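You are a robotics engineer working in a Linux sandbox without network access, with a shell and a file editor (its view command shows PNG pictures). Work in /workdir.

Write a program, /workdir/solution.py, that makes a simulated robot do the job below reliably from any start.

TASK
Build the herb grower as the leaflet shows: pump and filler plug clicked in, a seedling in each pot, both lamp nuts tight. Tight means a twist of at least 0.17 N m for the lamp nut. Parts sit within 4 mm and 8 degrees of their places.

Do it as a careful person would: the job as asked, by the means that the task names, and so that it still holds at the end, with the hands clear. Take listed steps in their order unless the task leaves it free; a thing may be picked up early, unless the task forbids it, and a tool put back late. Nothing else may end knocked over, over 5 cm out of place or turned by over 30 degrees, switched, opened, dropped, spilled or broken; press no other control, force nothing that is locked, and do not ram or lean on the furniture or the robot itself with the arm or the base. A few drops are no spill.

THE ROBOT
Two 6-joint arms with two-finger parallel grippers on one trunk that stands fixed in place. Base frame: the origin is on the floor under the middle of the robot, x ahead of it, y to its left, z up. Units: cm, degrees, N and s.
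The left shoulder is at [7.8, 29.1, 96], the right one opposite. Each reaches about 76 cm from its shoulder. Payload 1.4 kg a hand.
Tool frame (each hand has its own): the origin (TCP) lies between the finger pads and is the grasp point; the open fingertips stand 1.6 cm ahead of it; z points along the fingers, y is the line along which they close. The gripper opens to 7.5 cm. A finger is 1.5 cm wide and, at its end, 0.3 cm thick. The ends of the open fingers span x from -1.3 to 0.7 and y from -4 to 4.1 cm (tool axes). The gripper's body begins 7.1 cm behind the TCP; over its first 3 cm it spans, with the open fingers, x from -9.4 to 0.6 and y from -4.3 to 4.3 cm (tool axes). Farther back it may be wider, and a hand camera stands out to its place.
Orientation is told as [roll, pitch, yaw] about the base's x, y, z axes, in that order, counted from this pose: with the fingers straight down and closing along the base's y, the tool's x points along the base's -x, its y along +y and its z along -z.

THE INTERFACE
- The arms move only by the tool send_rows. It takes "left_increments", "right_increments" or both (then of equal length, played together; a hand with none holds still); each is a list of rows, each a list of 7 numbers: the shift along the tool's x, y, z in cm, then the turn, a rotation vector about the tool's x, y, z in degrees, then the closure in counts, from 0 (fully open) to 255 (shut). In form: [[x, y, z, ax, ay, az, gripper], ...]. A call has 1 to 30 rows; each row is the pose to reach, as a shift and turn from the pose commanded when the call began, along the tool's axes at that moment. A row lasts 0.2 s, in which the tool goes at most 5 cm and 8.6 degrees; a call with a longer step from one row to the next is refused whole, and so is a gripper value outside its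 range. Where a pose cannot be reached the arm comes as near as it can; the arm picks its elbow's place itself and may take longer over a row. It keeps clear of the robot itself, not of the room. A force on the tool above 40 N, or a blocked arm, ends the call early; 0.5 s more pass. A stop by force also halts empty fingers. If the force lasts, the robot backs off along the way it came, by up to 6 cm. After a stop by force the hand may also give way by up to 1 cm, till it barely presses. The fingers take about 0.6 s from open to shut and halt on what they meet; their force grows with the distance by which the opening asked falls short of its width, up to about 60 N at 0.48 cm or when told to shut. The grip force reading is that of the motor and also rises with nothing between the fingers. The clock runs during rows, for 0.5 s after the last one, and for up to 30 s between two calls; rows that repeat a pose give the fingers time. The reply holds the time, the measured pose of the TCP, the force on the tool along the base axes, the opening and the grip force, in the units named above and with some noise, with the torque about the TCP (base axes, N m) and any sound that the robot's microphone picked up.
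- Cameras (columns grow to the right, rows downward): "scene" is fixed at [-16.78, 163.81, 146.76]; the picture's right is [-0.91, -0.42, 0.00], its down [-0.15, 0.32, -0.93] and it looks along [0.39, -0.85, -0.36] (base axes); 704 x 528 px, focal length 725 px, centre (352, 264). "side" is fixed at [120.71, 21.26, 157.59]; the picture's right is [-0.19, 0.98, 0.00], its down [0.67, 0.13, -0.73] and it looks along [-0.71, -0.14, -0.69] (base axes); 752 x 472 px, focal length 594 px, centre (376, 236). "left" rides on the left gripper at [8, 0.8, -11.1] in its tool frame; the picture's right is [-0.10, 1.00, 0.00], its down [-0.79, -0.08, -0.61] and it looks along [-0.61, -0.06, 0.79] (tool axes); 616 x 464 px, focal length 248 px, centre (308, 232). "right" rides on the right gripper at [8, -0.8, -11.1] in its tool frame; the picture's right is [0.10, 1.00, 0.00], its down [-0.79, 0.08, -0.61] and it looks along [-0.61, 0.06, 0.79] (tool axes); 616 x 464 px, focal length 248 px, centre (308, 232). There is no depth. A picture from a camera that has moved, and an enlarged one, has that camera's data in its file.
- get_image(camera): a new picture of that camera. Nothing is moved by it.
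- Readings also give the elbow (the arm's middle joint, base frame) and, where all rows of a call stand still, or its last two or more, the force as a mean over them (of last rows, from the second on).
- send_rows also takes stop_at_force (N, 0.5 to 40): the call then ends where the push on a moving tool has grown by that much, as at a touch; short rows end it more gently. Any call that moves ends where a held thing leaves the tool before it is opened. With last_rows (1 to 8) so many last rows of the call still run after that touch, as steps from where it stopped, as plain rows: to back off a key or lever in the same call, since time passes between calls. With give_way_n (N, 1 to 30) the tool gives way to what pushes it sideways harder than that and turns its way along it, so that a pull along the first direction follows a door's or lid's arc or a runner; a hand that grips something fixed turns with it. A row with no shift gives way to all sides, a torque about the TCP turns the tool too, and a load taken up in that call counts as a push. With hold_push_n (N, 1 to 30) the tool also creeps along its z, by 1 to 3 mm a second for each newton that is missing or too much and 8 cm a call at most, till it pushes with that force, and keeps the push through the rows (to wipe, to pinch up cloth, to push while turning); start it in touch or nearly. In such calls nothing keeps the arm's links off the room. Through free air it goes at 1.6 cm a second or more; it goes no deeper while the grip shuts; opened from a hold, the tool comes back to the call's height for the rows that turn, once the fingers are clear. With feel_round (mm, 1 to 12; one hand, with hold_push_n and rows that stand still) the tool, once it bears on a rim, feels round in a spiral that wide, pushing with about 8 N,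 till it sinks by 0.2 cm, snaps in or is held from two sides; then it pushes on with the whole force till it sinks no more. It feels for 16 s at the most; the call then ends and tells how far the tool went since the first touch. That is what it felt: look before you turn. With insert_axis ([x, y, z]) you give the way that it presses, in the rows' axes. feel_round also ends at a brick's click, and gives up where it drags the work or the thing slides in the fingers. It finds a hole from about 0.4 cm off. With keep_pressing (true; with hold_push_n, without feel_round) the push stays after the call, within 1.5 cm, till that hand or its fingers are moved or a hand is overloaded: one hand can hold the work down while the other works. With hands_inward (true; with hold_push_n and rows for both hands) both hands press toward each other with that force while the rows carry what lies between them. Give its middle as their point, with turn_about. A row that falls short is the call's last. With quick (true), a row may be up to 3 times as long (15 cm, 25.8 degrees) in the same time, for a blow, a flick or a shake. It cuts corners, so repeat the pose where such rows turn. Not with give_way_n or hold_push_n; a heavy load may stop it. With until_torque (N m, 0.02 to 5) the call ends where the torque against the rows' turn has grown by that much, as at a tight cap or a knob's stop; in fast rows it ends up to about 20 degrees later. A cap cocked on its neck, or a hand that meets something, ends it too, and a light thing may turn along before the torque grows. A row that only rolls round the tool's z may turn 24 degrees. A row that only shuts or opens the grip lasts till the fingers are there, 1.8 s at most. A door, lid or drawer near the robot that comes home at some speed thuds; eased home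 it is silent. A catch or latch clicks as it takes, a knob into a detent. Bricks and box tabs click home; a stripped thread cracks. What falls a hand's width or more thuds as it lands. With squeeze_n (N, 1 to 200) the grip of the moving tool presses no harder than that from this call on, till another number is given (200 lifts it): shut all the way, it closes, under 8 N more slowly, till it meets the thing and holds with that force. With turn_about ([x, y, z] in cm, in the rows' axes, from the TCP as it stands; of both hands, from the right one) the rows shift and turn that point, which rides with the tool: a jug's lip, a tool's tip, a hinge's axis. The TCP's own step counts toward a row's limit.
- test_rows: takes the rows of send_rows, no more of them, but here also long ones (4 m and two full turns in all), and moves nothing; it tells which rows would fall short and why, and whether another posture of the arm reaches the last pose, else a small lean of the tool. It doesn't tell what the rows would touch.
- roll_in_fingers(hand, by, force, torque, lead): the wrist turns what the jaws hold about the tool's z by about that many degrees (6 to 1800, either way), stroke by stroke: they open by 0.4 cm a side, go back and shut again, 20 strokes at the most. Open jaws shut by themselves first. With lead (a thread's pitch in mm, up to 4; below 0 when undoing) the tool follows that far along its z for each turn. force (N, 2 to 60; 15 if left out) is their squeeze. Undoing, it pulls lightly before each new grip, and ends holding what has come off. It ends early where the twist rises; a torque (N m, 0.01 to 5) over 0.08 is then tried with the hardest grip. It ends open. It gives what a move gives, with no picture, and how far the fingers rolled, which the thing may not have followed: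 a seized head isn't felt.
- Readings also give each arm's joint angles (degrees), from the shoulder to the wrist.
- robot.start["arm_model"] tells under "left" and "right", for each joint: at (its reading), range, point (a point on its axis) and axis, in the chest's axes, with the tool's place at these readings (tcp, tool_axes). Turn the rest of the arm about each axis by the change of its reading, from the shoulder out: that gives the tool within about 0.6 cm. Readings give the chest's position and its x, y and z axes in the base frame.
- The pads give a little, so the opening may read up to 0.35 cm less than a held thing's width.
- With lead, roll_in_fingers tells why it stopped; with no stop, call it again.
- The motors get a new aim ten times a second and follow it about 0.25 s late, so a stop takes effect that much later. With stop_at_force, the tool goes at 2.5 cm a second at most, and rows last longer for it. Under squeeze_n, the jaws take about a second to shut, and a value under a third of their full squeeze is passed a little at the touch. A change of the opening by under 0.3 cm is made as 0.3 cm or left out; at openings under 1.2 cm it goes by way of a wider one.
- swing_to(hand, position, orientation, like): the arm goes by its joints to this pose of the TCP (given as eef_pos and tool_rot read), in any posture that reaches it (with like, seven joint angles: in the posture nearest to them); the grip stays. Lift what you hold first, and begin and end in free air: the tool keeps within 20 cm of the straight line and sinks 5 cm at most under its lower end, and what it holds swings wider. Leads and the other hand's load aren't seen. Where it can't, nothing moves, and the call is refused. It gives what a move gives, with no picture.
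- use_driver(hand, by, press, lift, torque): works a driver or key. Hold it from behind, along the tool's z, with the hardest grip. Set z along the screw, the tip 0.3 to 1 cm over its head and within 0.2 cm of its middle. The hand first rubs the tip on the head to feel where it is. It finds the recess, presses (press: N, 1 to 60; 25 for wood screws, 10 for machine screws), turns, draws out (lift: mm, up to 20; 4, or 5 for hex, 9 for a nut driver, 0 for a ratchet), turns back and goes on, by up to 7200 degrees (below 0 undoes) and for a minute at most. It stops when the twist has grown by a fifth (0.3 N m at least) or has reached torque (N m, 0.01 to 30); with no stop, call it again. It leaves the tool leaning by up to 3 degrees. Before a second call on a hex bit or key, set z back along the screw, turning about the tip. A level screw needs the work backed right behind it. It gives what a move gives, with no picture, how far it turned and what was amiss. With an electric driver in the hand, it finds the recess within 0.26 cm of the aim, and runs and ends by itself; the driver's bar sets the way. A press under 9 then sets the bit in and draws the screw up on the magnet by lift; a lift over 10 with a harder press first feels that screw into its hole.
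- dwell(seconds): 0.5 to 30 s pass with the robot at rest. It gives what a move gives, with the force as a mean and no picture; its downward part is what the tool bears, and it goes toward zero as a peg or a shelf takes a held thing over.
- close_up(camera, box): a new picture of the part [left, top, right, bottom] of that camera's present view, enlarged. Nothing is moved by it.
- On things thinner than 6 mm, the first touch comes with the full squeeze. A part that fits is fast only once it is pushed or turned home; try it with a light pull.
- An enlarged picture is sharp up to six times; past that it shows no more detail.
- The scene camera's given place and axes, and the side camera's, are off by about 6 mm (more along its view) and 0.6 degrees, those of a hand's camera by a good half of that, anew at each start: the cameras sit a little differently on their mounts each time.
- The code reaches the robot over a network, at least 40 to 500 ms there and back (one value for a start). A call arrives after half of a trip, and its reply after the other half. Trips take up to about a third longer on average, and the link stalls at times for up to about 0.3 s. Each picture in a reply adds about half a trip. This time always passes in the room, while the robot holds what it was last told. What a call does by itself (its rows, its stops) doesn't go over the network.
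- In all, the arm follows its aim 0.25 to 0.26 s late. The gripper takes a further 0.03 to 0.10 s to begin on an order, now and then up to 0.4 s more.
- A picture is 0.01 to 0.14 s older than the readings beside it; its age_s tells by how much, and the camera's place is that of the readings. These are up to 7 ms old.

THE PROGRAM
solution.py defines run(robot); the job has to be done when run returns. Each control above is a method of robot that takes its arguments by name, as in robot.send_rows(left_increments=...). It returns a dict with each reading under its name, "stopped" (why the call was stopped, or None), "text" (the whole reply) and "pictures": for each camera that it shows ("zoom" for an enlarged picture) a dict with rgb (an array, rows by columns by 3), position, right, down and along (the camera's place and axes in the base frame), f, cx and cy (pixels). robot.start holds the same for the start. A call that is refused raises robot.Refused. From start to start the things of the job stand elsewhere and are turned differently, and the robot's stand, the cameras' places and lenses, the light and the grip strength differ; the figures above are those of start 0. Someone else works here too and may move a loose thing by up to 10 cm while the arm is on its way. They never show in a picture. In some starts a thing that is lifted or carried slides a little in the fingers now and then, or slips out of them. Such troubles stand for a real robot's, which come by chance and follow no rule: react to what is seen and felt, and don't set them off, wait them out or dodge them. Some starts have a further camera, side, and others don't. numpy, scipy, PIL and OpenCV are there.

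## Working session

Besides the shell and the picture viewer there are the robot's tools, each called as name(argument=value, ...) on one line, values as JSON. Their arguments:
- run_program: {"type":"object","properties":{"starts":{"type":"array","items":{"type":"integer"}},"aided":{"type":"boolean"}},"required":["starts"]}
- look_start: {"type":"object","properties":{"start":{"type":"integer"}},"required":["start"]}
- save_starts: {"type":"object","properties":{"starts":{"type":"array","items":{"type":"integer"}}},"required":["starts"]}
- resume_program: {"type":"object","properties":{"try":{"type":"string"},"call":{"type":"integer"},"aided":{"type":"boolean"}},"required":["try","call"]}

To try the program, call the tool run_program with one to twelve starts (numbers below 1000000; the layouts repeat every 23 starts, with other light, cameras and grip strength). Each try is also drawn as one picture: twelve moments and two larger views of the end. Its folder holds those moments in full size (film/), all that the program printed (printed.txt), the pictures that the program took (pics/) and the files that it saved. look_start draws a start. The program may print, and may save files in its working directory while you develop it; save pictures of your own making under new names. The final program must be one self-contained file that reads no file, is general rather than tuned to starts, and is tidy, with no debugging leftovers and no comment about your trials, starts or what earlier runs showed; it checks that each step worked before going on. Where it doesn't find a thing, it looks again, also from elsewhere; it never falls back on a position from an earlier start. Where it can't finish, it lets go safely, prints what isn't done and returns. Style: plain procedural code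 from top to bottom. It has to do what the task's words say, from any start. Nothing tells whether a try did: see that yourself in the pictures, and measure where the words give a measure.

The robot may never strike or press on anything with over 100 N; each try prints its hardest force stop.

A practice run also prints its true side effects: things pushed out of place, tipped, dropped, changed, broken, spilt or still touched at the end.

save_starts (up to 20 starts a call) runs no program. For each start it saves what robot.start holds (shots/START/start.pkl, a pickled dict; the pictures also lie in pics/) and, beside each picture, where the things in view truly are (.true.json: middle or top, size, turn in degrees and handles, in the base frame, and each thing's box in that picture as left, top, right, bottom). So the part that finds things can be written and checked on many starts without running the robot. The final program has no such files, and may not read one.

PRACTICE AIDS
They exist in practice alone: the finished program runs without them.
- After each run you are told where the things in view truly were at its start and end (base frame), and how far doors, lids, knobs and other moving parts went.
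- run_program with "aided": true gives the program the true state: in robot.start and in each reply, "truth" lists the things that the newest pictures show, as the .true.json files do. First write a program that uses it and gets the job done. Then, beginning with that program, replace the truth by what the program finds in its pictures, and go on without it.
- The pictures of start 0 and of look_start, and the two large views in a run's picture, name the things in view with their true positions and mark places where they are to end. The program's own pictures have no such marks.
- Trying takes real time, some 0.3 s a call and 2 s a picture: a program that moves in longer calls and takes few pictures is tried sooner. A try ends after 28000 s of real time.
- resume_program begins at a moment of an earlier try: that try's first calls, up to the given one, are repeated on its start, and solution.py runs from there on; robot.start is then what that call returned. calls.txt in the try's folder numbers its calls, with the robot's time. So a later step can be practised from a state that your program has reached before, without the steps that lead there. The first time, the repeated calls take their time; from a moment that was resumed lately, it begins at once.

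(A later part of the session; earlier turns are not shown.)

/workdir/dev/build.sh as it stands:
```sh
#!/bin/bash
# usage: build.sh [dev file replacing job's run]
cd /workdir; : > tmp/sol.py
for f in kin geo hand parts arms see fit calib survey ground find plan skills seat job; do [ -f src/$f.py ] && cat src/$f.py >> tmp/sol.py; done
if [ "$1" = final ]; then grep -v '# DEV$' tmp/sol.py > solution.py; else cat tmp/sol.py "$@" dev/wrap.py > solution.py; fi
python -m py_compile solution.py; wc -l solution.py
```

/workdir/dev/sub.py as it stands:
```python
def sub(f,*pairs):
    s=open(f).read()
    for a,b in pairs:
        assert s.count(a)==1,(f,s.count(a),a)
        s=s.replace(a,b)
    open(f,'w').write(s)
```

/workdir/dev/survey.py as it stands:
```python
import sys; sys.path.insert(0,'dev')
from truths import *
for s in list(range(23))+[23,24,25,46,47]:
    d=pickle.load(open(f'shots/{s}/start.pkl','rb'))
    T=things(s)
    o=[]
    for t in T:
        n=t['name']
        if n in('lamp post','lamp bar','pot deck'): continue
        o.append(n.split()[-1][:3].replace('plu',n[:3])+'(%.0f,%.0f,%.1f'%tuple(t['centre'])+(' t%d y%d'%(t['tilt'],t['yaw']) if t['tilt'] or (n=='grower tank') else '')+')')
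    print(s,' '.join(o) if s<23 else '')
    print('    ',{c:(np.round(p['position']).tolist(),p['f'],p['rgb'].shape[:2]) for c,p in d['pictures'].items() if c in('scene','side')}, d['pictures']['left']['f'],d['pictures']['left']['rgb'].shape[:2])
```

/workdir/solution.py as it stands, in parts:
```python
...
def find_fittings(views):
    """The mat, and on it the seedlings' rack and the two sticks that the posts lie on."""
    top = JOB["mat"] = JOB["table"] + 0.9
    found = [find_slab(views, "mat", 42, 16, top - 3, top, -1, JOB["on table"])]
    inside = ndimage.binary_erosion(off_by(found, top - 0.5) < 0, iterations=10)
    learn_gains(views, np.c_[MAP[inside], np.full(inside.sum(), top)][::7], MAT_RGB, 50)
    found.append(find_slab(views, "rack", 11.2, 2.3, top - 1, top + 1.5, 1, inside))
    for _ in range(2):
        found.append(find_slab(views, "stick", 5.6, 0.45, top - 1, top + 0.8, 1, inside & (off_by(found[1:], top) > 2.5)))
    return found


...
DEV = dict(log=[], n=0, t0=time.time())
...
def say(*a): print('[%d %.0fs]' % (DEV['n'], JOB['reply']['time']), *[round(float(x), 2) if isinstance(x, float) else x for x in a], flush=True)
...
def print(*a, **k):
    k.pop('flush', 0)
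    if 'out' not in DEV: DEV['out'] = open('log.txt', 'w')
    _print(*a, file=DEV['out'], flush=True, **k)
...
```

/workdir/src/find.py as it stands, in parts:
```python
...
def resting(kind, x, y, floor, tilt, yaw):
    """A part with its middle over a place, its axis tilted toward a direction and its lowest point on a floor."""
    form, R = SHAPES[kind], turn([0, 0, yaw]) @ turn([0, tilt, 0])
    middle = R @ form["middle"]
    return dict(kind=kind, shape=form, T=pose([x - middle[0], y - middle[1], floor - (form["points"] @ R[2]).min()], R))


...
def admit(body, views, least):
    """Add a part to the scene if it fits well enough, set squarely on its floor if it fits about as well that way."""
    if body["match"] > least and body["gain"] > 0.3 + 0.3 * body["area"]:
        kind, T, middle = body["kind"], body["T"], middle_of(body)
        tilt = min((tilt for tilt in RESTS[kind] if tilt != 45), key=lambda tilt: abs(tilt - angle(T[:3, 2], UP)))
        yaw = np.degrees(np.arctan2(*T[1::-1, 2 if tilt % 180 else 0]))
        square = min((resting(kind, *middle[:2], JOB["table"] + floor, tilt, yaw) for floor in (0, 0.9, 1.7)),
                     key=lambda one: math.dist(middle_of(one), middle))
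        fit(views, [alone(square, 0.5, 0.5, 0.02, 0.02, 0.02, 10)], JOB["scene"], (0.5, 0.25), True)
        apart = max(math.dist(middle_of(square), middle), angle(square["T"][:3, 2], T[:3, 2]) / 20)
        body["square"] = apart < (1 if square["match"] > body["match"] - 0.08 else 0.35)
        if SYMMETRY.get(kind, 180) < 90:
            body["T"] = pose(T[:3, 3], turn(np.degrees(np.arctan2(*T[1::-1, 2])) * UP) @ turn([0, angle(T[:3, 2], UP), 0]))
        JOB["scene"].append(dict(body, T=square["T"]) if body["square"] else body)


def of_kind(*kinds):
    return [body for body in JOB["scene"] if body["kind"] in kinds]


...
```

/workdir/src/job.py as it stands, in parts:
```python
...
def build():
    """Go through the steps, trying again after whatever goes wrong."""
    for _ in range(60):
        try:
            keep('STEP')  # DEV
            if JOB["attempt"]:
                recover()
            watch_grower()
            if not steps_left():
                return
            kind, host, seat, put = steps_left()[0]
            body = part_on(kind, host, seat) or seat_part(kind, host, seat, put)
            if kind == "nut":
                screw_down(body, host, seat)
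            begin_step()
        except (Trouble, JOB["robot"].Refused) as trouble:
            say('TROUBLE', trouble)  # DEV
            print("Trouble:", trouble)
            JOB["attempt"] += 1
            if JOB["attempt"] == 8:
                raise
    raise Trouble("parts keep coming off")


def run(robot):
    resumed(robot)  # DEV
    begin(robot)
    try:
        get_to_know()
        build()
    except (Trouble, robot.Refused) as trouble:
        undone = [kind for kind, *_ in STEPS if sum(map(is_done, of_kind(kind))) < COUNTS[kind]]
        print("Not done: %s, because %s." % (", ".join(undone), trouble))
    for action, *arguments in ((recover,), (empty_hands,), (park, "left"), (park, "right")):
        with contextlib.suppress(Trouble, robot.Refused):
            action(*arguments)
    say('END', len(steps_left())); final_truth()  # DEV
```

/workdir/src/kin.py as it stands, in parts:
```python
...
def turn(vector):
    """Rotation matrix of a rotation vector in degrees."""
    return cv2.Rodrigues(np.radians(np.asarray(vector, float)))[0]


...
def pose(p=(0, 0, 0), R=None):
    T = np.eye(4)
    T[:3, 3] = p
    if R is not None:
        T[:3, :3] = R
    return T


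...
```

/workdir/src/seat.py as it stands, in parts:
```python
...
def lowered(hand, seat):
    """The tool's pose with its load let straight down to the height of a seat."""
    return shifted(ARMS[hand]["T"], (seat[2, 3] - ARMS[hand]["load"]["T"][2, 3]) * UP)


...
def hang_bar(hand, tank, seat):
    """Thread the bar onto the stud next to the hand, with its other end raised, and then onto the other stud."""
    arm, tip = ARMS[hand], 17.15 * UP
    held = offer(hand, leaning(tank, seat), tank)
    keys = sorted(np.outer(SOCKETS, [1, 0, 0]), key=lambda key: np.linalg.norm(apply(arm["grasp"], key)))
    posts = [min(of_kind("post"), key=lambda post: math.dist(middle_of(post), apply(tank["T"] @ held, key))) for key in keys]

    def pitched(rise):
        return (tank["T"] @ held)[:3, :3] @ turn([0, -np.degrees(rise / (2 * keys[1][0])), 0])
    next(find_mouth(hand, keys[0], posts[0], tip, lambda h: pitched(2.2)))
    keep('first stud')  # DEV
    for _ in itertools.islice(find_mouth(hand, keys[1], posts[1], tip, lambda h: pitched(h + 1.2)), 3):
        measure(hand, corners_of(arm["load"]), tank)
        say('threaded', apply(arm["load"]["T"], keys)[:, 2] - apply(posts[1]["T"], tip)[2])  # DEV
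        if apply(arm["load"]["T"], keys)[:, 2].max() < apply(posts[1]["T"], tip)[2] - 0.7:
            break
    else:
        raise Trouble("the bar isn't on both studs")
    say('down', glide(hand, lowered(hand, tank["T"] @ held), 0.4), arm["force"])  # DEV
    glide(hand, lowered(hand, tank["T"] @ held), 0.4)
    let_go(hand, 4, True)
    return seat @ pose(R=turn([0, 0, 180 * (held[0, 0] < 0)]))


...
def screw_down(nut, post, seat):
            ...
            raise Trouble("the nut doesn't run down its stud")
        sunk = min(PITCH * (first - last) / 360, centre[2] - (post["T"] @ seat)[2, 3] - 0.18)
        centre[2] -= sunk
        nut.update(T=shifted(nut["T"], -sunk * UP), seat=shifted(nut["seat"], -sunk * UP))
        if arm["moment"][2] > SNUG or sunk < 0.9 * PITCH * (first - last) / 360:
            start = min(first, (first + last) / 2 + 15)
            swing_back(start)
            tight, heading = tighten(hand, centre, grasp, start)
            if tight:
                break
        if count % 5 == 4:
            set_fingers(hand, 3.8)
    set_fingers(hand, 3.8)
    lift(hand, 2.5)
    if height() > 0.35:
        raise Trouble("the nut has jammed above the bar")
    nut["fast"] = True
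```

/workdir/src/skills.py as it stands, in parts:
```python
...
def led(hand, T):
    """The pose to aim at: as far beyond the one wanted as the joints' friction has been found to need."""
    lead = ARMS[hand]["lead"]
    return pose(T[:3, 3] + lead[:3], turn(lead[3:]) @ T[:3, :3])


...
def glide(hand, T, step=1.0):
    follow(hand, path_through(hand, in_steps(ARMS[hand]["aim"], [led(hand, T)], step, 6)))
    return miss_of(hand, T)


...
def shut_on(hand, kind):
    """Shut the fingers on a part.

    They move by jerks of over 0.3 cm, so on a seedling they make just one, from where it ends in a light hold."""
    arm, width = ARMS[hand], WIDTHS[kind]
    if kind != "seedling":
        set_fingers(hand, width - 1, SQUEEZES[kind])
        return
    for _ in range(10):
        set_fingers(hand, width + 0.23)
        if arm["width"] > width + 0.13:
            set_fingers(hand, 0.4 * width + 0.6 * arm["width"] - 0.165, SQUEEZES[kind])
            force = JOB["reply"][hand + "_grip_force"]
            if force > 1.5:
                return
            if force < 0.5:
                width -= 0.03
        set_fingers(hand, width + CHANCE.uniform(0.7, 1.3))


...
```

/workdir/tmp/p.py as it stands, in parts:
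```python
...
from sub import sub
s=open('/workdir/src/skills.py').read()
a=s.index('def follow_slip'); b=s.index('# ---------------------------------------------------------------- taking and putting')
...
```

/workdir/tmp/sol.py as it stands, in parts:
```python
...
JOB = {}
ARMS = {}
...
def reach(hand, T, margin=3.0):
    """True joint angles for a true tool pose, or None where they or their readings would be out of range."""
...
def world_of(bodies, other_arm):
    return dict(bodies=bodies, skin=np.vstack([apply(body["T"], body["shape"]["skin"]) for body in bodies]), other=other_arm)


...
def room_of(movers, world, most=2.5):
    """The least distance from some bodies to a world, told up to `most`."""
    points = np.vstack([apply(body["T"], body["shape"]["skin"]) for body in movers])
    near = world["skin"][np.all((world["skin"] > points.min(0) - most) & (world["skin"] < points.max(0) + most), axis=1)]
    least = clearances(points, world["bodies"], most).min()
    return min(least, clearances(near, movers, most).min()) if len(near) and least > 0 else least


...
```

```bash
cd /workdir/dev && python - <<'E'
from sub import sub
sub('/workdir/src/skills.py',('''    """The pose to aim at: as far beyond the one wanted as the joints' friction has been found to need."""
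    lead = ARMS[hand]["lead"]
    return pose(T[:3, 3] + lead[:3], turn(lead[3:]) @ T[:3, :3])
''','''    """The pose to aim at: as far beyond the one wanted as the joints' friction has been found to need, if that is in reach."""
    poses = (pose(T[:3, 3] + lead[:3], turn(lead[3:]) @ T[:3, :3]) for lead in np.outer((1, 0.5), ARMS[hand]["lead"]))
    return next((beyond for beyond in poses if reach(hand, beyond, 0.5) is not None), T)
'''))
sub('/workdir/src/find.py',('''        square = min((resting(kind, *middle[:2], JOB["table"] + floor, tilt, yaw) for floor in (0, 0.9, 1.7)),
''','''        floors = (0, 0.9, 1.7) if room_of([body], world_of(of_kind("stick", "rack"), [])) < 1.5 else (0, 0.9)
        square = min((resting(kind, *middle[:2], JOB["table"] + floor, tilt, yaw) for floor in floors),
'''))
sub('/workdir/src/job.py',('if JOB["attempt"] == 8:','if JOB["attempt"] == 12:'),('for _ in range(60):','for _ in range(70):'))
E
cd /workdir; cat src/kin.py src/geo.py src/hand.py src/see.py src/calib.py src/survey.py
```

```text
import contextlib
import itertools
import math
import cv2
import numpy as np
from scipy import ndimage, sparse
from scipy.linalg import block_diag
from scipy.sparse.csgraph import connected_components
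from scipy.spatial import ConvexHull, KDTree
from scipy.spatial.transform import Rotation

# ---------------------------------------------------------------- poses

UP = np.array([0.0, 0.0, 1.0])


def unit(v):
    v = np.asarray(v, float)
    return v / (np.linalg.norm(v, axis=-1, keepdims=True) + 1e-12)


def turn(vector):
    """Rotation matrix of a rotation vector in degrees."""
    return cv2.Rodrigues(np.radians(np.asarray(vector, float)))[0]


def turn_of(R):
    """Rotation vector, in degrees, of a rotation matrix."""
    return Rotation.from_matrix(R[:3, :3]).as_rotvec(degrees=True)


def pose(p=(0, 0, 0), R=None):
    T = np.eye(4)
    T[:3, 3] = p
    if R is not None:
        T[:3, :3] = R
    return T


def inv(T):
    return pose(-T[:3, :3].T @ T[:3, 3], T[:3, :3].T)


def apply(T, points):
    return np.asarray(points, float) @ T[:3, :3].T + T[:3, 3]


def shifted(T, by):
    return pose(T[:3, 3] + np.asarray(by, float), T[:3, :3])


def about(point, vector):
    """The motion that turns by a rotation vector about a point."""
    R = turn(vector)
    return pose(point - R @ point, R)


def between(A, B, s):
    return pose(A[:3, 3] * (1 - s) + B[:3, 3] * s, A[:3, :3] @ turn(s * turn_of(A[:3, :3].T @ B[:3, :3])))


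def gap(A, B):
    """Distance and angle from one pose to another."""
    cosine = (np.sum(A[:3, :3] * B[:3, :3]) - 1) / 2
    return float(np.linalg.norm(A[:3, 3] - B[:3, 3])), math.degrees(math.acos(max(-1.0, min(1.0, cosine))))


def angle(a, b):
    return math.degrees(math.acos(max(-1.0, min(1.0, float(unit(a) @ unit(b))))))


# ---------------------------------------------------------------- the arms

HANDS = ("left", "right")
SIDE = {"left": 1.0, "right": -1.0}
ARM_BASE = {"left": np.array([6.0, 30.0, 96.0]), "right": np.array([6.0, -30.0, 96.0])}
SHOULDER_OUT, UPPER_ARM, FOREARM, ELBOW_ZERO, WRIST, HAND, CRANK = 2.0, 26.4, 25.224, 13.76, 7.4, 16.63, 4.4
JOINT_LOW = np.array([-140.0, -88.0, 18.0, -88.0, -88.0, -118.0])
JOINT_HIGH = np.array([140.0, 118.0, 175.0, 88.0, 88.0, 118.0])
FINGERS_DOWN = np.diag([-1.0, 1.0, -1.0])


def tool_turn(heading, tilt=0.0, lean=0.0):
    """Fingers down, then leant about the heading, tilted toward it, with the camera on the side away from it."""
    return turn([0, 0, heading]) @ turn([lean, 0, 0]) @ turn([0, -tilt, 0]) @ FINGERS_DOWN


def joints_read(hand, reply):
    q = reply[hand + "_joint angles"]
    s = SIDE[hand]
    return np.array([-s * q[0], q[1], q[3], q[4], s * (q[5] - 90), s * q[6]])


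def pose_read(hand, reply):
    R = Rotation.from_euler("xyz", reply[hand + "_tool_rot"], degrees=True).as_matrix() @ FINGERS_DOWN
    return pose(reply[hand + "_eef_pos"], R)


def chain(hand, q):
    """The tool's pose, and a point on each joint's axis with that axis."""
    a = np.radians(q)
    out = np.array([math.cos(a[0]), math.sin(a[0]), 0.0])
    across = np.array([-out[1], out[0], 0.0])
    slopes = (a[1], a[1] + a[2] - math.radians(ELBOW_ZERO), a[1] + a[2] + a[3])
    upper, fore, link = [out * math.sin(s) + UP * math.cos(s) for s in slopes]
    shoulder = ARM_BASE[hand] + SHOULDER_OUT * out
    elbow = shoulder + UPPER_ARM * upper
    wrist = elbow + FOREARM * fore
    knuckle = wrist + WRIST * link
    ahead = -out * math.cos(slopes[2]) + UP * math.sin(slopes[2])
    z = link * math.cos(a[4]) + across * math.sin(a[4])
    side = across * math.cos(a[4]) - link * math.sin(a[4])
    x = -ahead * math.cos(a[5]) - side * math.sin(a[5])
    y = side * math.cos(a[5]) - ahead * math.sin(a[5])
    T = pose(knuckle + HAND * z + CRANK * x, np.array([x, y, z]).T)
    return T, np.array([ARM_BASE[hand], shoulder, elbow, wrist, knuckle, knuckle]), np.array([UP, across, across, across, ahead, -z])


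def joints_for(hand, T):
    """Joint angles that give a tool pose, or each of many. They are not numbers where it is out of reach."""
    x, z = T[..., :3, 0].T, T[..., :3, 2].T
    k = (T[..., :3, 3] - ARM_BASE[hand]).T - HAND * z - CRANK * x
    azimuth = np.arctan2(k[1], k[0])
    c, s = np.cos(azimuth), np.sin(azimuth)
    slope = np.arctan2(z[0] * c + z[1] * s, z[2]) % (2 * math.pi)
    swing = np.arcsin((z[1] * c - z[0] * s) * 0.999999)
    r, h = np.hypot(k[0], k[1]) - SHOULDER_OUT - WRIST * np.sin(slope), k[2] - WRIST * np.cos(slope)
    cosine = (r * r + h * h - UPPER_ARM ** 2 - FOREARM ** 2) / (2 * UPPER_ARM * FOREARM)
    bend = np.arccos(np.where(np.abs(cosine) < 1, cosine, np.nan))
    lift = np.arctan2(r, h) - np.arctan2(FOREARM * np.sin(bend), UPPER_ARM + FOREARM * np.cos(bend))
    x_out, x_across = x[0] * c + x[1] * s, x[1] * c - x[0] * s
    x_ahead = -x_out * np.cos(slope) + x[2] * np.sin(slope)
    x_side = x_across * np.cos(swing) - (x_out * np.sin(slope) + x[2] * np.cos(slope)) * np.sin(swing)
    elbow = bend + math.radians(ELBOW_ZERO)
    return np.degrees([azimuth, lift, elbow, slope - lift - elbow, swing, np.arctan2(-x_side, -x_ahead)]).T


def outreach(q):
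    """How far the wrist's last joints are out from the axis of the first, which has to swing wildly when they come near it."""
    slopes = np.radians(np.cumsum(q[..., 1:4], axis=-1) - [0, ELBOW_ZERO, 0])
    return SHOULDER_OUT + np.sin(slopes) @ [UPPER_ARM, FOREARM, WRIST]


def leeway(q):
    """How far each joint is from the nearer end of its range."""
    return np.nan_to_num(np.minimum(q - JOINT_LOW, JOINT_HIGH - q), nan=-99)


# ---------------------------------------------------------------- shapes made of convex solids

BLACK, BROWN, GREEN, BLUE, WHITE, METAL, WOOD, OTHER = range(8)


def solid(points, colour=OTHER, holes=(), outlined=True):
    """The convex hull of points, less its holes: bounding planes, and edges with the normals on both sides."""
    points = np.asarray(points, float)
    hull = ConvexHull(points)
    edges = []
    for i, others in enumerate(hull.neighbors):
        for corner, j in enumerate(others):
            if i < j and hull.equations[i, :3] @ hull.equations[j, :3] < 0.99999:
                a, b = points[np.delete(hull.simplices[i], corner)]
                edges.append([a, b, hull.equations[i, :3], hull.equations[j, :3]])
    planes = np.unique(np.round(hull.equations, 6) + 0.0, axis=0)
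    frame = np.array(edges)
    for hole in holes:
        for a, b, _, _ in hole["edges"]:
            depth = planes[:, :3] @ ((a + b) / 2) + planes[:, 3]
            if depth.max() > -1e-3:
                edges.append([a, b, planes[depth.argmax(), :3], np.zeros(3)])
    middle = (points.min(0) + points.max(0)) / 2
    return dict(points=points, normals=planes[:, :3], offsets=planes[:, 3], frame=frame, colour=colour, holes=holes,
                edges=np.array(edges)[:len(edges) * outlined], middle=middle,
                radius=np.linalg.norm(points - middle, axis=1).max())


def block(half_x, half_y, low, high, x=0.0, y=0.0, bevel=0.0):
    return [(x + i * (half_x - u), y + j * (half_y - bevel + u), z)
            for i in (-1, 1) for j in (-1, 1) for u in {0.0, bevel} for z in (low, high)]


def lathe(*rings, x=0.0):
    """Points on rings, each given as (radius, height), round an upright axis."""
    around = np.arange(20) * math.pi / 10
    return [(x + 1.008 * r * math.cos(a), 1.008 * r * math.sin(a), z) for r, z in rings for a in around]


def along_edges(a, b, spacing):
    """Evenly spread points on the segments from a to b, and the segment that each lies on."""
    ends = np.cumsum(np.linalg.norm(b - a, axis=1) / spacing)
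    starts = np.r_[0, ends[:-1]]
    marks = np.arange(0.5, ends[-1])
    which = np.searchsorted(ends, marks)
    share = (marks - starts[which]) / (ends - starts)[which]
    return a[which] + (b - a)[which] * share[:, None], which


def shape(*solids):
    """Solids joined into one, with a skin of points along their edges."""
    points, frame, edges = [np.vstack([s[name] for s in solids]) for name in ("points", "frame", "edges")]
    middle = (points.min(0) + points.max(0)) / 2
    radius = np.linalg.norm(points - middle, axis=1).max()
    spacing = 0.35 + radius / 20
    skin = np.vstack([points, along_edges(frame[:, 0], frame[:, 1], spacing)[0]])
    skin = skin[np.unique(np.round(1.5 * skin / spacing), axis=0, return_index=True)[1]]
    return dict(solids=solids, points=points, edges=edges, skin=skin, middle=middle, radius=radius)


def middle_of(body):
    return apply(body["T"], body["shape"]["middle"])


def ray_span(part, origin, rays, grow=0.0):
    """Where rays enter and leave a convex solid."""
    slope = rays @ part["normals"].T
    slope[slope == 0] = 1e-9
    t = (grow - part["normals"] @ origin - part["offsets"]) / slope
    return np.where(slope < 0, t, -np.inf).max(1), np.where(slope > 0, t, np.inf).min(1)


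def rays_near(part, origin, rays):
    to = part["middle"] - origin
    room = to @ to - part["radius"] ** 2
    return np.arange(len(rays)) if room < 0 else np.flatnonzero(rays @ to > math.sqrt(room))


def cast(origin, rays, bodies):
    """For unit rays from one point: the distance to the first body met, that body's index and its colour there."""
    depth, who, colour = np.full(len(rays), 1e4), np.full(len(rays), -1), np.full(len(rays), OTHER)
    for index, body in enumerate(bodies):
        R = body["T"][:3, :3]
        eye, local = (origin - body["T"][:3, 3]) @ R, rays @ R
        near = rays_near(body["shape"], eye, local)
        for part in body["shape"]["solids"] if len(near) else ():
            k = near[rays_near(part, eye, local[near])]
            if not len(k):
                continue
            enter, leave = ray_span(part, eye, local[k])
            for hole in part["holes"]:
                first, last = ray_span(hole, eye, local[k], 0.002)
                enter = np.where((first <= enter) & (enter < last), last, enter)
            hit = (enter < leave) & (enter > 0) & (enter < depth[k])
            depth[k[hit]], who[k[hit]], colour[k[hit]] = enter[hit], index, part["colour"]
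    return depth, who, colour


def clearances(points, bodies, most=3.0):
    """Each point's distance to the nearest body, negative inside one, told up to `most`."""
    room = np.full(len(points), float(most))
    middle = (points.min(0) + points.max(0)) / 2
    spread = np.linalg.norm(points.max(0) - middle)
    for body in bodies:
        if math.dist(middle_of(body), middle) > spread + body["shape"]["radius"] + most:
            continue
        local = (points - body["T"][:3, 3]) @ body["T"][:3, :3]
        for part in body["shape"]["solids"]:
            k = np.flatnonzero(((local - part["middle"]) ** 2).sum(1) < (part["radius"] + most) ** 2)
            if len(k):
                outside = (local[k] @ part["normals"].T + part["offsets"]).max(1)
                for hole in part["holes"]:
                    outside = np.maximum(outside, -(local[k] @ hole["walls"][:, :3].T + hole["walls"][:, 3]).max(1))
                room[k] = np.minimum(room[k], outside)
    return room


def hollow(points, floor=False):
    """An upright hole, open at the top and, unless it has a floor, at the bottom."""
    hole = solid(points)
    planes = np.c_[hole["normals"], hole["offsets"]]
    hole["walls"] = planes[(planes[:, 2] < 0.9) & ((planes[:, 2] > -0.9) | floor)]
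    return hole


# ---------------------------------------------------------------- the shape of an arm

def finger(side):
    """One finger, from cross-sections given as (z, x from, x to, thickness); its pad lies in y = 0."""
    def through(*sections):
        return solid([(x, side * y, z) for z, x0, x1, thick in sections for x in (x0, x1) for y in (0, thick)], BLACK)
    return shape(through((1.55, -0.7, 0.4, 0.25), (0.8, -1.25, 0.7, 0.35), (-1.3, -2.65, 0.75, 0.65)),
                 through((-1.3, -3.4, 0.75, 1.2), (-5.1, -6.6, 0.9, 2.7)),
                 through((-4.0, -5.0, 0.8, 1.7), (-5.2, -9.9, 0.9, 2.2), (-7.0, -9.9, 0.9, 2.2)))


def palm(side):
    lens = pose([8.0, 0.76 * side, -11.1], turn([0, 0, 5.6 * side]) @ turn([0, -37.7, 0]))
    return shape(solid(block(5.15, 4.3, -8.3, -6.3, x=-4.3), BLACK),
                 solid(block(1.2, 1.6, -10.5, -8.3, x=-8.3), BLACK),
                 solid(block(3.0, 3.0, -19.8, -8.3, x=-4.4, bevel=1.75), BLACK),
                 solid(block(4.7, 0.6, -12.6, -11.5, x=3.3, y=0.5 * side), BLACK),
                 solid(apply(lens, block(1.2, 1.2, -2.7, -0.2)), BLACK))


FINGERS = {side: finger(side) for side in (-1, 1)}
PALMS = {hand: palm(SIDE[hand]) for hand in HANDS}
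PALM_CORNERS = [(x, y, -6.3) for x in (-9.45, 0.85) for y in (-4.3, 4.3)] + [(9.1, 0, -10.6), (10.6, 0, -12.5)]
WRIST_SHAPE = shape(solid(block(3.3, 3.6, -3.3, 4.4), BLACK), solid(block(3.5, 3.0, 3.0, 10.5, x=-6.8), BLACK))
FOREARM_SHAPE = shape(solid(block(3.5, 3.3, -4.0, 2.0, x=-2.5) + block(3.0, 3.3, 23.0, 25.0), WHITE))
UPPER_ARM_SHAPE = shape(solid(block(3.8, 4.2, -4.0, 30.0), WHITE))
TRUNK = shape(solid(block(12, 42, 78, 86, x=4), BLACK), solid(block(8, 8, 0, 78, x=2), BLACK))


def hand_bodies(hand, T, width):
    return [dict(kind="hand", shape=PALMS[hand], T=T)] + \
           [dict(kind="hand", shape=FINGERS[side], T=T @ pose([0, side * width / 2, 0])) for side in (-1, 1)]


def arm_bodies(hand, q, width):
    T, places, axes = chain(hand, q)
    bodies = hand_bodies(hand, T, width)
    for i, link in enumerate((UPPER_ARM_SHAPE, FOREARM_SHAPE, WRIST_SHAPE)):
        z = unit(places[i + 2] - places[i + 1])
        x = np.array([axes[1, 1] * z[2], -axes[1, 0] * z[2], axes[1, 0] * z[1] - axes[1, 1] * z[0]])
        bodies.append(dict(kind="arm", shape=link, T=pose(places[i + 1], np.array([x, axes[1], z]).T)))
    return bodies


# ---------------------------------------------------------------- taking pictures

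def project(view, points):
    """Pixel places and depths of points in a view."""
    C = view["eye"]["T"]
    local = (points - C[:3, 3]) @ C[:3, :3]
    depth = np.maximum(local[..., 2], 0.3)
    return view["f"] * local[..., :2] / depth[..., None] + view["centre"], local[..., 2]


def rays_of(view, pixels):
    flat = (pixels - view["centre"]) / view["f"]
    return unit(np.c_[flat, np.ones(len(flat))]) @ view["eye"]["T"][:3, :3].T


def in_picture(view, pixels, depth, border=3):
    return (depth > 2) & np.all((pixels > border) & (pixels < view["size"] - 1 - border), axis=-1)


def sample(image, pixels):
    pixels = pixels.astype(np.float32)
    return cv2.remap(image, pixels[..., 0], pixels[..., 1], cv2.INTER_LINEAR, borderMode=cv2.BORDER_REPLICATE)


def ramp(values, nought, full):
    return np.clip((values - nought) / (full - nought), 0, 1)


def colours_of(rgb):
    """How well pixels, times their camera's gain, suit each of the named colours, from 0 to 1, along a last axis."""
    r, g, b = np.moveaxis(np.log(rgb + np.float32(12)), -1, 0)
    light = (r + g + b) / 3
    leaf = ramp(g - r, 0.05, 0.2) * ramp(g - b, 0.08, 0.25)
    blue = ramp(b - r, 0.3, 0.6) * ramp(b - g, 0.12, 0.3)
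    plain = (1 - leaf) * (1 - blue)
    dark, ruddy = np.maximum(plain * ramp(light, 4.45, 4.0), ramp(light, 3.6, 3.2)), ramp(r - g, 0.12, 0.26)
    return np.stack([dark * (1 - 0.3 * ruddy),
                     dark * (0.7 + 0.3 * ruddy),
                     leaf * ramp(b - r, -0.5, -0.25),
                     blue,
                     plain * ramp(light, 4.2, 4.7) * ramp(b - r, -0.26, -0.13),
                     plain * ramp(light, 3.8, 4.2) * ramp(b - r, -0.36, -0.16),
                     plain * ramp(light, 3.9, 4.3) * ramp(b - r, -0.13, -0.28),
                     np.ones_like(light)], axis=-1)


def covered_by(view, bodies):
    """The part of a picture that these bodies cover, with a rim round it."""
    u, v = np.meshgrid(np.arange(3.5, view["size"][0], 8), np.arange(3.5, view["size"][1], 8))
    who = cast(view["eye"]["T"][:3, 3], rays_of(view, np.c_[u.ravel(), v.ravel()]), bodies)[1].reshape(u.shape)
    return cv2.resize(cv2.dilate((who >= 0).astype(np.uint8), np.ones((3, 3))), tuple(view["size"].tolist())) > 0


def camera_now(camera):
    """A camera as it stands, without a picture."""
    lens = JOB["lenses"][camera]
    if camera in HANDS:
        return dict(lens, eye=dict(T=ARMS[camera]["T"] @ ARMS[camera]["mount"] @ seat_of(camera), doubt=(0.08, 0.1)))
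    return dict(lens, eye=dict(T=lens["T"], doubt=(0.2, 0.06)))


def take(camera, points=None):
    """A view from a camera: the whole picture, or the part round some points, enlarged."""
    view = dict(camera_now(camera), camera=camera)
    if points is None:
        picture = JOB["robot"].get_image(camera=camera)["pictures"][camera]
    else:
        pixels = np.clip(project(view, points)[0], 0, view["size"])
        half = np.clip((np.ptp(pixels, axis=0) / view["size"]).max(), 1 / 6, 1) * view["size"] / 2
        middle = np.clip((pixels.min(0) + pixels.max(0)) / 2, half, view["size"] - half)
        box = np.round(np.r_[middle - half, middle + half]).astype(int).tolist()
        picture = JOB["robot"].close_up(camera=camera, box=box)["pictures"]["zoom"]
    view.update(lens_of(picture), rgb=picture["rgb"], arms=robot_bodies("left") + robot_bodies("right"))
    if camera in HANDS:
        arm = ARMS[camera]
        view.update(q=arm["q"], way=arm["way"], read=camera_read(picture))
        view["eye"]["T"] = arm["mend"] @ view["read"] @ seat_of(camera)
    view.update(hidden=covered_by(view, view["arms"]), smooth=cv2.GaussianBlur(view["rgb"], (0, 0), 0.6))
    return view


# ---------------------------------------------------------------- learning the arms' faults from pictures of the room

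def landmarks(view):
    """Describe the distinct spots of a picture that aren't on the robot."""
    grey = cv2.cvtColor(view["rgb"], cv2.COLOR_RGB2GRAY)
    spots, marks = cv2.SIFT_create(2000, contrastThreshold=0.015).detectAndCompute(grey, (~view["hidden"]).astype(np.uint8))
    if len(spots) < 2:
        return np.zeros((2, 2)), np.zeros((2, 128), np.float32)
    flat = (np.array([spot.pt for spot in spots]) - 0.25 - view["centre"]) / view["f"]
    return flat, np.sqrt(marks / marks.sum(1, keepdims=True))


def tracks(views, spots, slack):
    """Spots that several views share: each sighting's view, the spot's number and its place in the picture plane."""
    first = np.cumsum([0] + [len(flat) for flat, _ in spots])
    rays = [unit(np.c_[flat, np.ones(len(flat))]) @ view["eye"]["T"][:3, :3].T for view, (flat, _) in zip(views, spots)]
    links = []
    for i, j in itertools.combinations(range(len(views)), 2):
        likeness = spots[i][1] @ spots[j][1].T
        a, b = np.arange(len(likeness)), likeness.argmax(1)
        best = likeness[a, b]
        keep = best >= likeness.max(0)[b]
        likeness[a, b] = 0
        keep &= 1 - best < 0.65 * (1 - likeness.max(1))
        base = views[j]["eye"]["T"][:3, 3] - views[i]["eye"]["T"][:3, 3]
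        keep &= np.abs((unit(np.cross(base, rays[i])) * rays[j][b]).sum(1)) < slack
        a, b = a[keep], b[keep]
        if slack > 0.02:
            agree = cv2.findEssentialMat(spots[i][0][a], spots[j][0][b], np.eye(3), cv2.RANSAC, 0.99, 0.004, 100)[1] \
                if len(a) >= 14 else None
            if agree is None or agree.sum() < 13:
                continue
            a, b = a[agree.ravel() > 0], b[agree.ravel() > 0]
        links.append(np.c_[a + first[i], b + first[j]])
    links = np.vstack(links).T
    graph = sparse.coo_matrix((np.ones(links.shape[1]), tuple(links)), shape=(first[-1], first[-1]))
    seen = np.repeat(np.arange(len(views)), np.diff(first)), connected_components(graph, directed=False)[1]
    return sift_tracks((*seen, np.vstack([flat for flat, _ in spots])), np.ones(first[-1], bool))


def sift_tracks(sightings, keep):
    where, which, flat = sightings
    pairs = np.unique(np.c_[which, where][keep], axis=0)
    keep = keep & (np.bincount(pairs[:, 0], minlength=which.max() + 1)[which] >= 3)
    return where[keep], np.unique(which[keep], return_inverse=True)[1], flat[keep]


def sum_by(which, values):
    total = np.zeros((which.max() + 1, *values.shape[1:]))
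    np.add.at(total, which, values)
    return total


def cross_rays(cameras, sightings):
    """The points where the sight lines of each spot meet, and by what angle each line misses."""
    where, which, flat = sightings
    origins = cameras[where, :3, 3]
    rays = unit(np.einsum("nij,nj->ni", cameras[where, :3, :3], np.c_[flat, np.ones(len(flat))]))
    misses = np.ones(len(rays))
    for _ in range(4):
        M = (np.eye(3) - rays[:, :, None] * rays[:, None]) / (misses[:, None, None] + 0.01)
        points = np.linalg.solve(sum_by(which, M) + 1e-9 * np.eye(3), sum_by(which, M @ origins[..., None]))[..., 0]
        misses = np.linalg.norm(unit(points[which] - origins) - rays, axis=1)
    return points, misses


def place_cameras(views, jitter):
    """Set the views' cameras by the arms' faults. Gives them, and how they move with the faults and the jitter."""
    size = len(USUAL_FAULTS)
    effects = np.zeros((len(views), 6, 2 * size + jitter.size))
    for i, view in enumerate(views):
        hand, first = view["camera"], size * HANDS.index(view["camera"])
        errors, changes = joint_errors(hand, view["q"], view["way"])
        T, places, axes = chain(hand, view["q"] + errors + jitter[i])
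        C = view["eye"]["T"] = T @ inv(chain(hand, view["q"])[0]) @ view["read"] @ seat_of(hand)
        turns = np.c_[np.radians(np.cross(axes, C[:3, 3] - places)), axes].T
        effects[i, :, first:first + size] = turns @ changes
        effects[i, :, first:first + size][:, SEAT] = np.kron(np.eye(2), C[:3, :3])
        effects[i, :, 2 * size + 6 * i:2 * size + 6 * i + 6] = turns
    return np.array([view["eye"]["T"] for view in views]), effects.reshape(6 * len(views), -1)


def adjust(views, sightings, jitter, widths):
    """Bundle adjustment of the arms' faults. Gives the spots whose place came out surely."""
    where, which, flat = sightings
    surprise = np.diag(1 / FAULT_DOUBT)
    surprise[TRIM, ZEROS] = -TRIM_PER_ZERO / FAULT_DOUBT[TRIM, None]
    firmness = block_diag(surprise.T @ surprise, surprise.T @ surprise, np.eye(jitter.size) / 0.08 ** 2)
    points = None
    for width in np.array(widths) / views[0]["f"]:
        cameras, effects = place_cameras(views, jitter)
        if points is None or width > 0.005:
            points = cross_rays(cameras, sightings)[0]
        R, offset = cameras[where, :3, :3], points[which] - cameras[where, :3, 3]
        local = np.einsum("nji,nj->ni", R, offset)
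        depth = np.maximum(local[:, 2:], 3)
        misses = flat - local[:, :2] / depth
        trust = (local[:, 2] > 3) / (1 + (misses ** 2).sum(1) / width ** 2)
        weight = (trust / (0.6 * width))[:, None]
        pull = (R[:, :, :2].transpose(0, 2, 1) - (local[:, :2] / depth)[..., None] * R[:, None, :, 2]) * (weight / depth)[..., None]
        swing = -np.concatenate([pull, np.radians(np.cross(offset[:, None], pull))], axis=2)
        rows = np.arange(len(flat) + 1)
        by_point = sparse.bsr_matrix((pull, which, rows)).tocsr()
        by_camera = sparse.bsr_matrix((swing, where, rows), shape=(2 * len(flat), 6 * len(views))).tocsr()
        spread = np.linalg.inv(sum_by(which, pull.transpose(0, 2, 1) @ pull) + 1e-6 * np.eye(3))
        loose = sparse.bsr_matrix((spread, np.arange(len(points)), np.arange(len(points) + 1))).tocsr()
        shared, wanted = by_camera.T @ by_point, (misses * weight).ravel()
        H = effects.T @ (by_camera.T @ by_camera - shared @ loose @ shared.T).toarray() @ effects
        g = effects.T @ (by_camera.T @ wanted - shared @ (loose @ (by_point.T @ wanted)))
        unusual = np.concatenate([ARMS[hand]["faults"] - USUAL_FAULTS for hand in HANDS] + [jitter.ravel()])
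        change = np.linalg.solve(H + firmness, g - firmness @ unusual)
        for hand, step in zip(HANDS, change[:-jitter.size].reshape(2, -1)):
            ARMS[hand]["faults"] += step
        jitter += change[-jitter.size:].reshape(-1, 6)
        points += (loose @ (by_point.T @ wanted - shared.T @ (effects @ change))).reshape(-1, 3)
    return points[(np.trace(spread, axis1=1, axis2=2) < 0.5 ** 2) & (np.bincount(which, trust > 0.4) >= 3)]


def calibrate(views):
    """Learn the arms' faults. Gives points on the surfaces around."""
    spots = [landmarks(view) for view in views]
    jitter = np.zeros((len(views), 6))
    for slack, widths in ((0.25, (30, 20, 20, 10, 10, 5, 5, 3, 2, 1, 1)), (0.008, (2, 1, 0.7, 0.7, 0.7))):
        sightings = tracks(views, spots, slack)
        misses = cross_rays(place_cameras(views, jitter)[0], sightings)[1]
        points = adjust(views, sift_tracks(sightings, misses < 1.5 * slack), jitter, widths)
        print('   sightings',len(misses),np.bincount(sightings[0]).min(),'median miss px',round(np.median(misses)*247,2),'jit',jitter.std(0),len(points))  # DEV
    return points


# ---------------------------------------------------------------- a first look round

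# Poses of the left hand, high above any table: x, y, z, heading, tilt and lean. The right hand mirrors them.
SURVEY = ((46, 11, 93, 15, 60, -30), (37, 12, 93, 35, 20, -35), (40, 11, 95, 35, -10, -15), (51, 30, 93, 95, 15, -5),
          (45, 37, 94, 90, 60, -5), (30, 60, 95, 60, 45, 0), (20, 54, 95, 70, 0, 10), (23, 59, 102, 15, -5, 25),
          (27, 66, 107, -35, 0, 35), (35, 64, 94, -15, 30, -5), (39, 58, 92, -35, 60, 25), (32, 40, 92, -45, 50, -10),
          (52, 22, 93, -70, 65, 40), (54, 21, 109, -95, -15, 40), (48, 26, 98, -5, 25, 0))


def survey():
    """Views of the table and the room from many poses of both hands."""
    views = []
    for x, y, z, heading, tilt, lean in SURVEY:
        goals = {hand: joints_for(hand, pose([x, y * s, z], tool_turn(heading * s, tilt, lean * s))) for hand, s in SIDE.items()}
        with contextlib.suppress(Trouble):
            send({hand: commands_for(hand, by_joints(hand, ARMS[hand]["true"], q) + [q]) for hand, q in goals.items()})
        views += [take(hand) for hand in HANDS]
    return views
```

```bash
cd /workdir/dev && python - <<'E'
from sub import sub
sub('/workdir/src/skills.py',("as far beyond the one wanted as the joints' friction has been found to need, if that is in reach.","as far beyond the one wanted as the joints' friction calls for, if that is in reach."),
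('''    They move by jerks of over 0.3 cm, so on a seedling they make just one, from where it ends in a light hold."""''',
'''    They move by jerks of 0.3 cm or more. On a seedling they make just one, which ends in a light hold: the opening
    asked is the one at which it will end, so that no second jerk follows."""'''))
sub('/workdir/src/seat.py',('''    say('down', glide(hand, lowered(hand, tank["T"] @ held), 0.4), arm["force"])  # DEV
    glide(hand, lowered(hand, tank["T"] @ held), 0.4)
''','''    for _ in range(2):
        glide(hand, lowered(hand, tank["T"] @ held), 0.4)
'''),('''            if tight:
                break
''','''            if tight:
                nut["twist"] = arm["moment"][2]
                break
'''))
sub('/workdir/src/job.py',('''        build()
    except (Trouble, robot.Refused) as trouble:
''','''        build()
        print("Done: the grower is built, with its nuts twisted to %s N m." % " and ".join("%.2f" % nut["twist"] for nut in of_kind("nut")))
    except Exception as trouble:
'''))
sub('/workdir/src/kin.py',('import contextlib\n','''"""Build the herb grower: pump, deck, filler plug, pots, seedlings, posts, lamp bar and nuts, in the leaflet's order.

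The robot first looks round with its hand cameras and learns from the pictures how far its arms are from their readings.
It finds the table and the parts by fitting their shapes to the pictures. Then it brings each part to its seat, by way of
other places where one grip won't do, feels it in and checks it there. Lengths are in cm and angles in degrees; a pose is
a 4 x 4 matrix, in the base frame unless another is named.
"""
import contextlib
'''),('import math\nimport cv2','import math\n\nimport cv2'))
E
cd /workdir; head -5 runs/053_start100/calls.txt | cut -c1-250; dev/build.sh final; awk 'length>135' solution.py | wc -l; awk 'length>140{print FILENAME":"FNR": "length}' solution.py; grep -n -E "say\(|keep\(|shot\(|DEV|truly\(|truth" solution.py; dev/build.sh
```

```text
1 3.9 s send_rows
2 4.1 s get_image
3 4.3 s get_image
4 6.6 s send_rows
5 6.7 s get_image
2464 solution.py
7
solution.py:1208: 145
solution.py:1472: 142
solution.py:1854: 142
2575 solution.py
```

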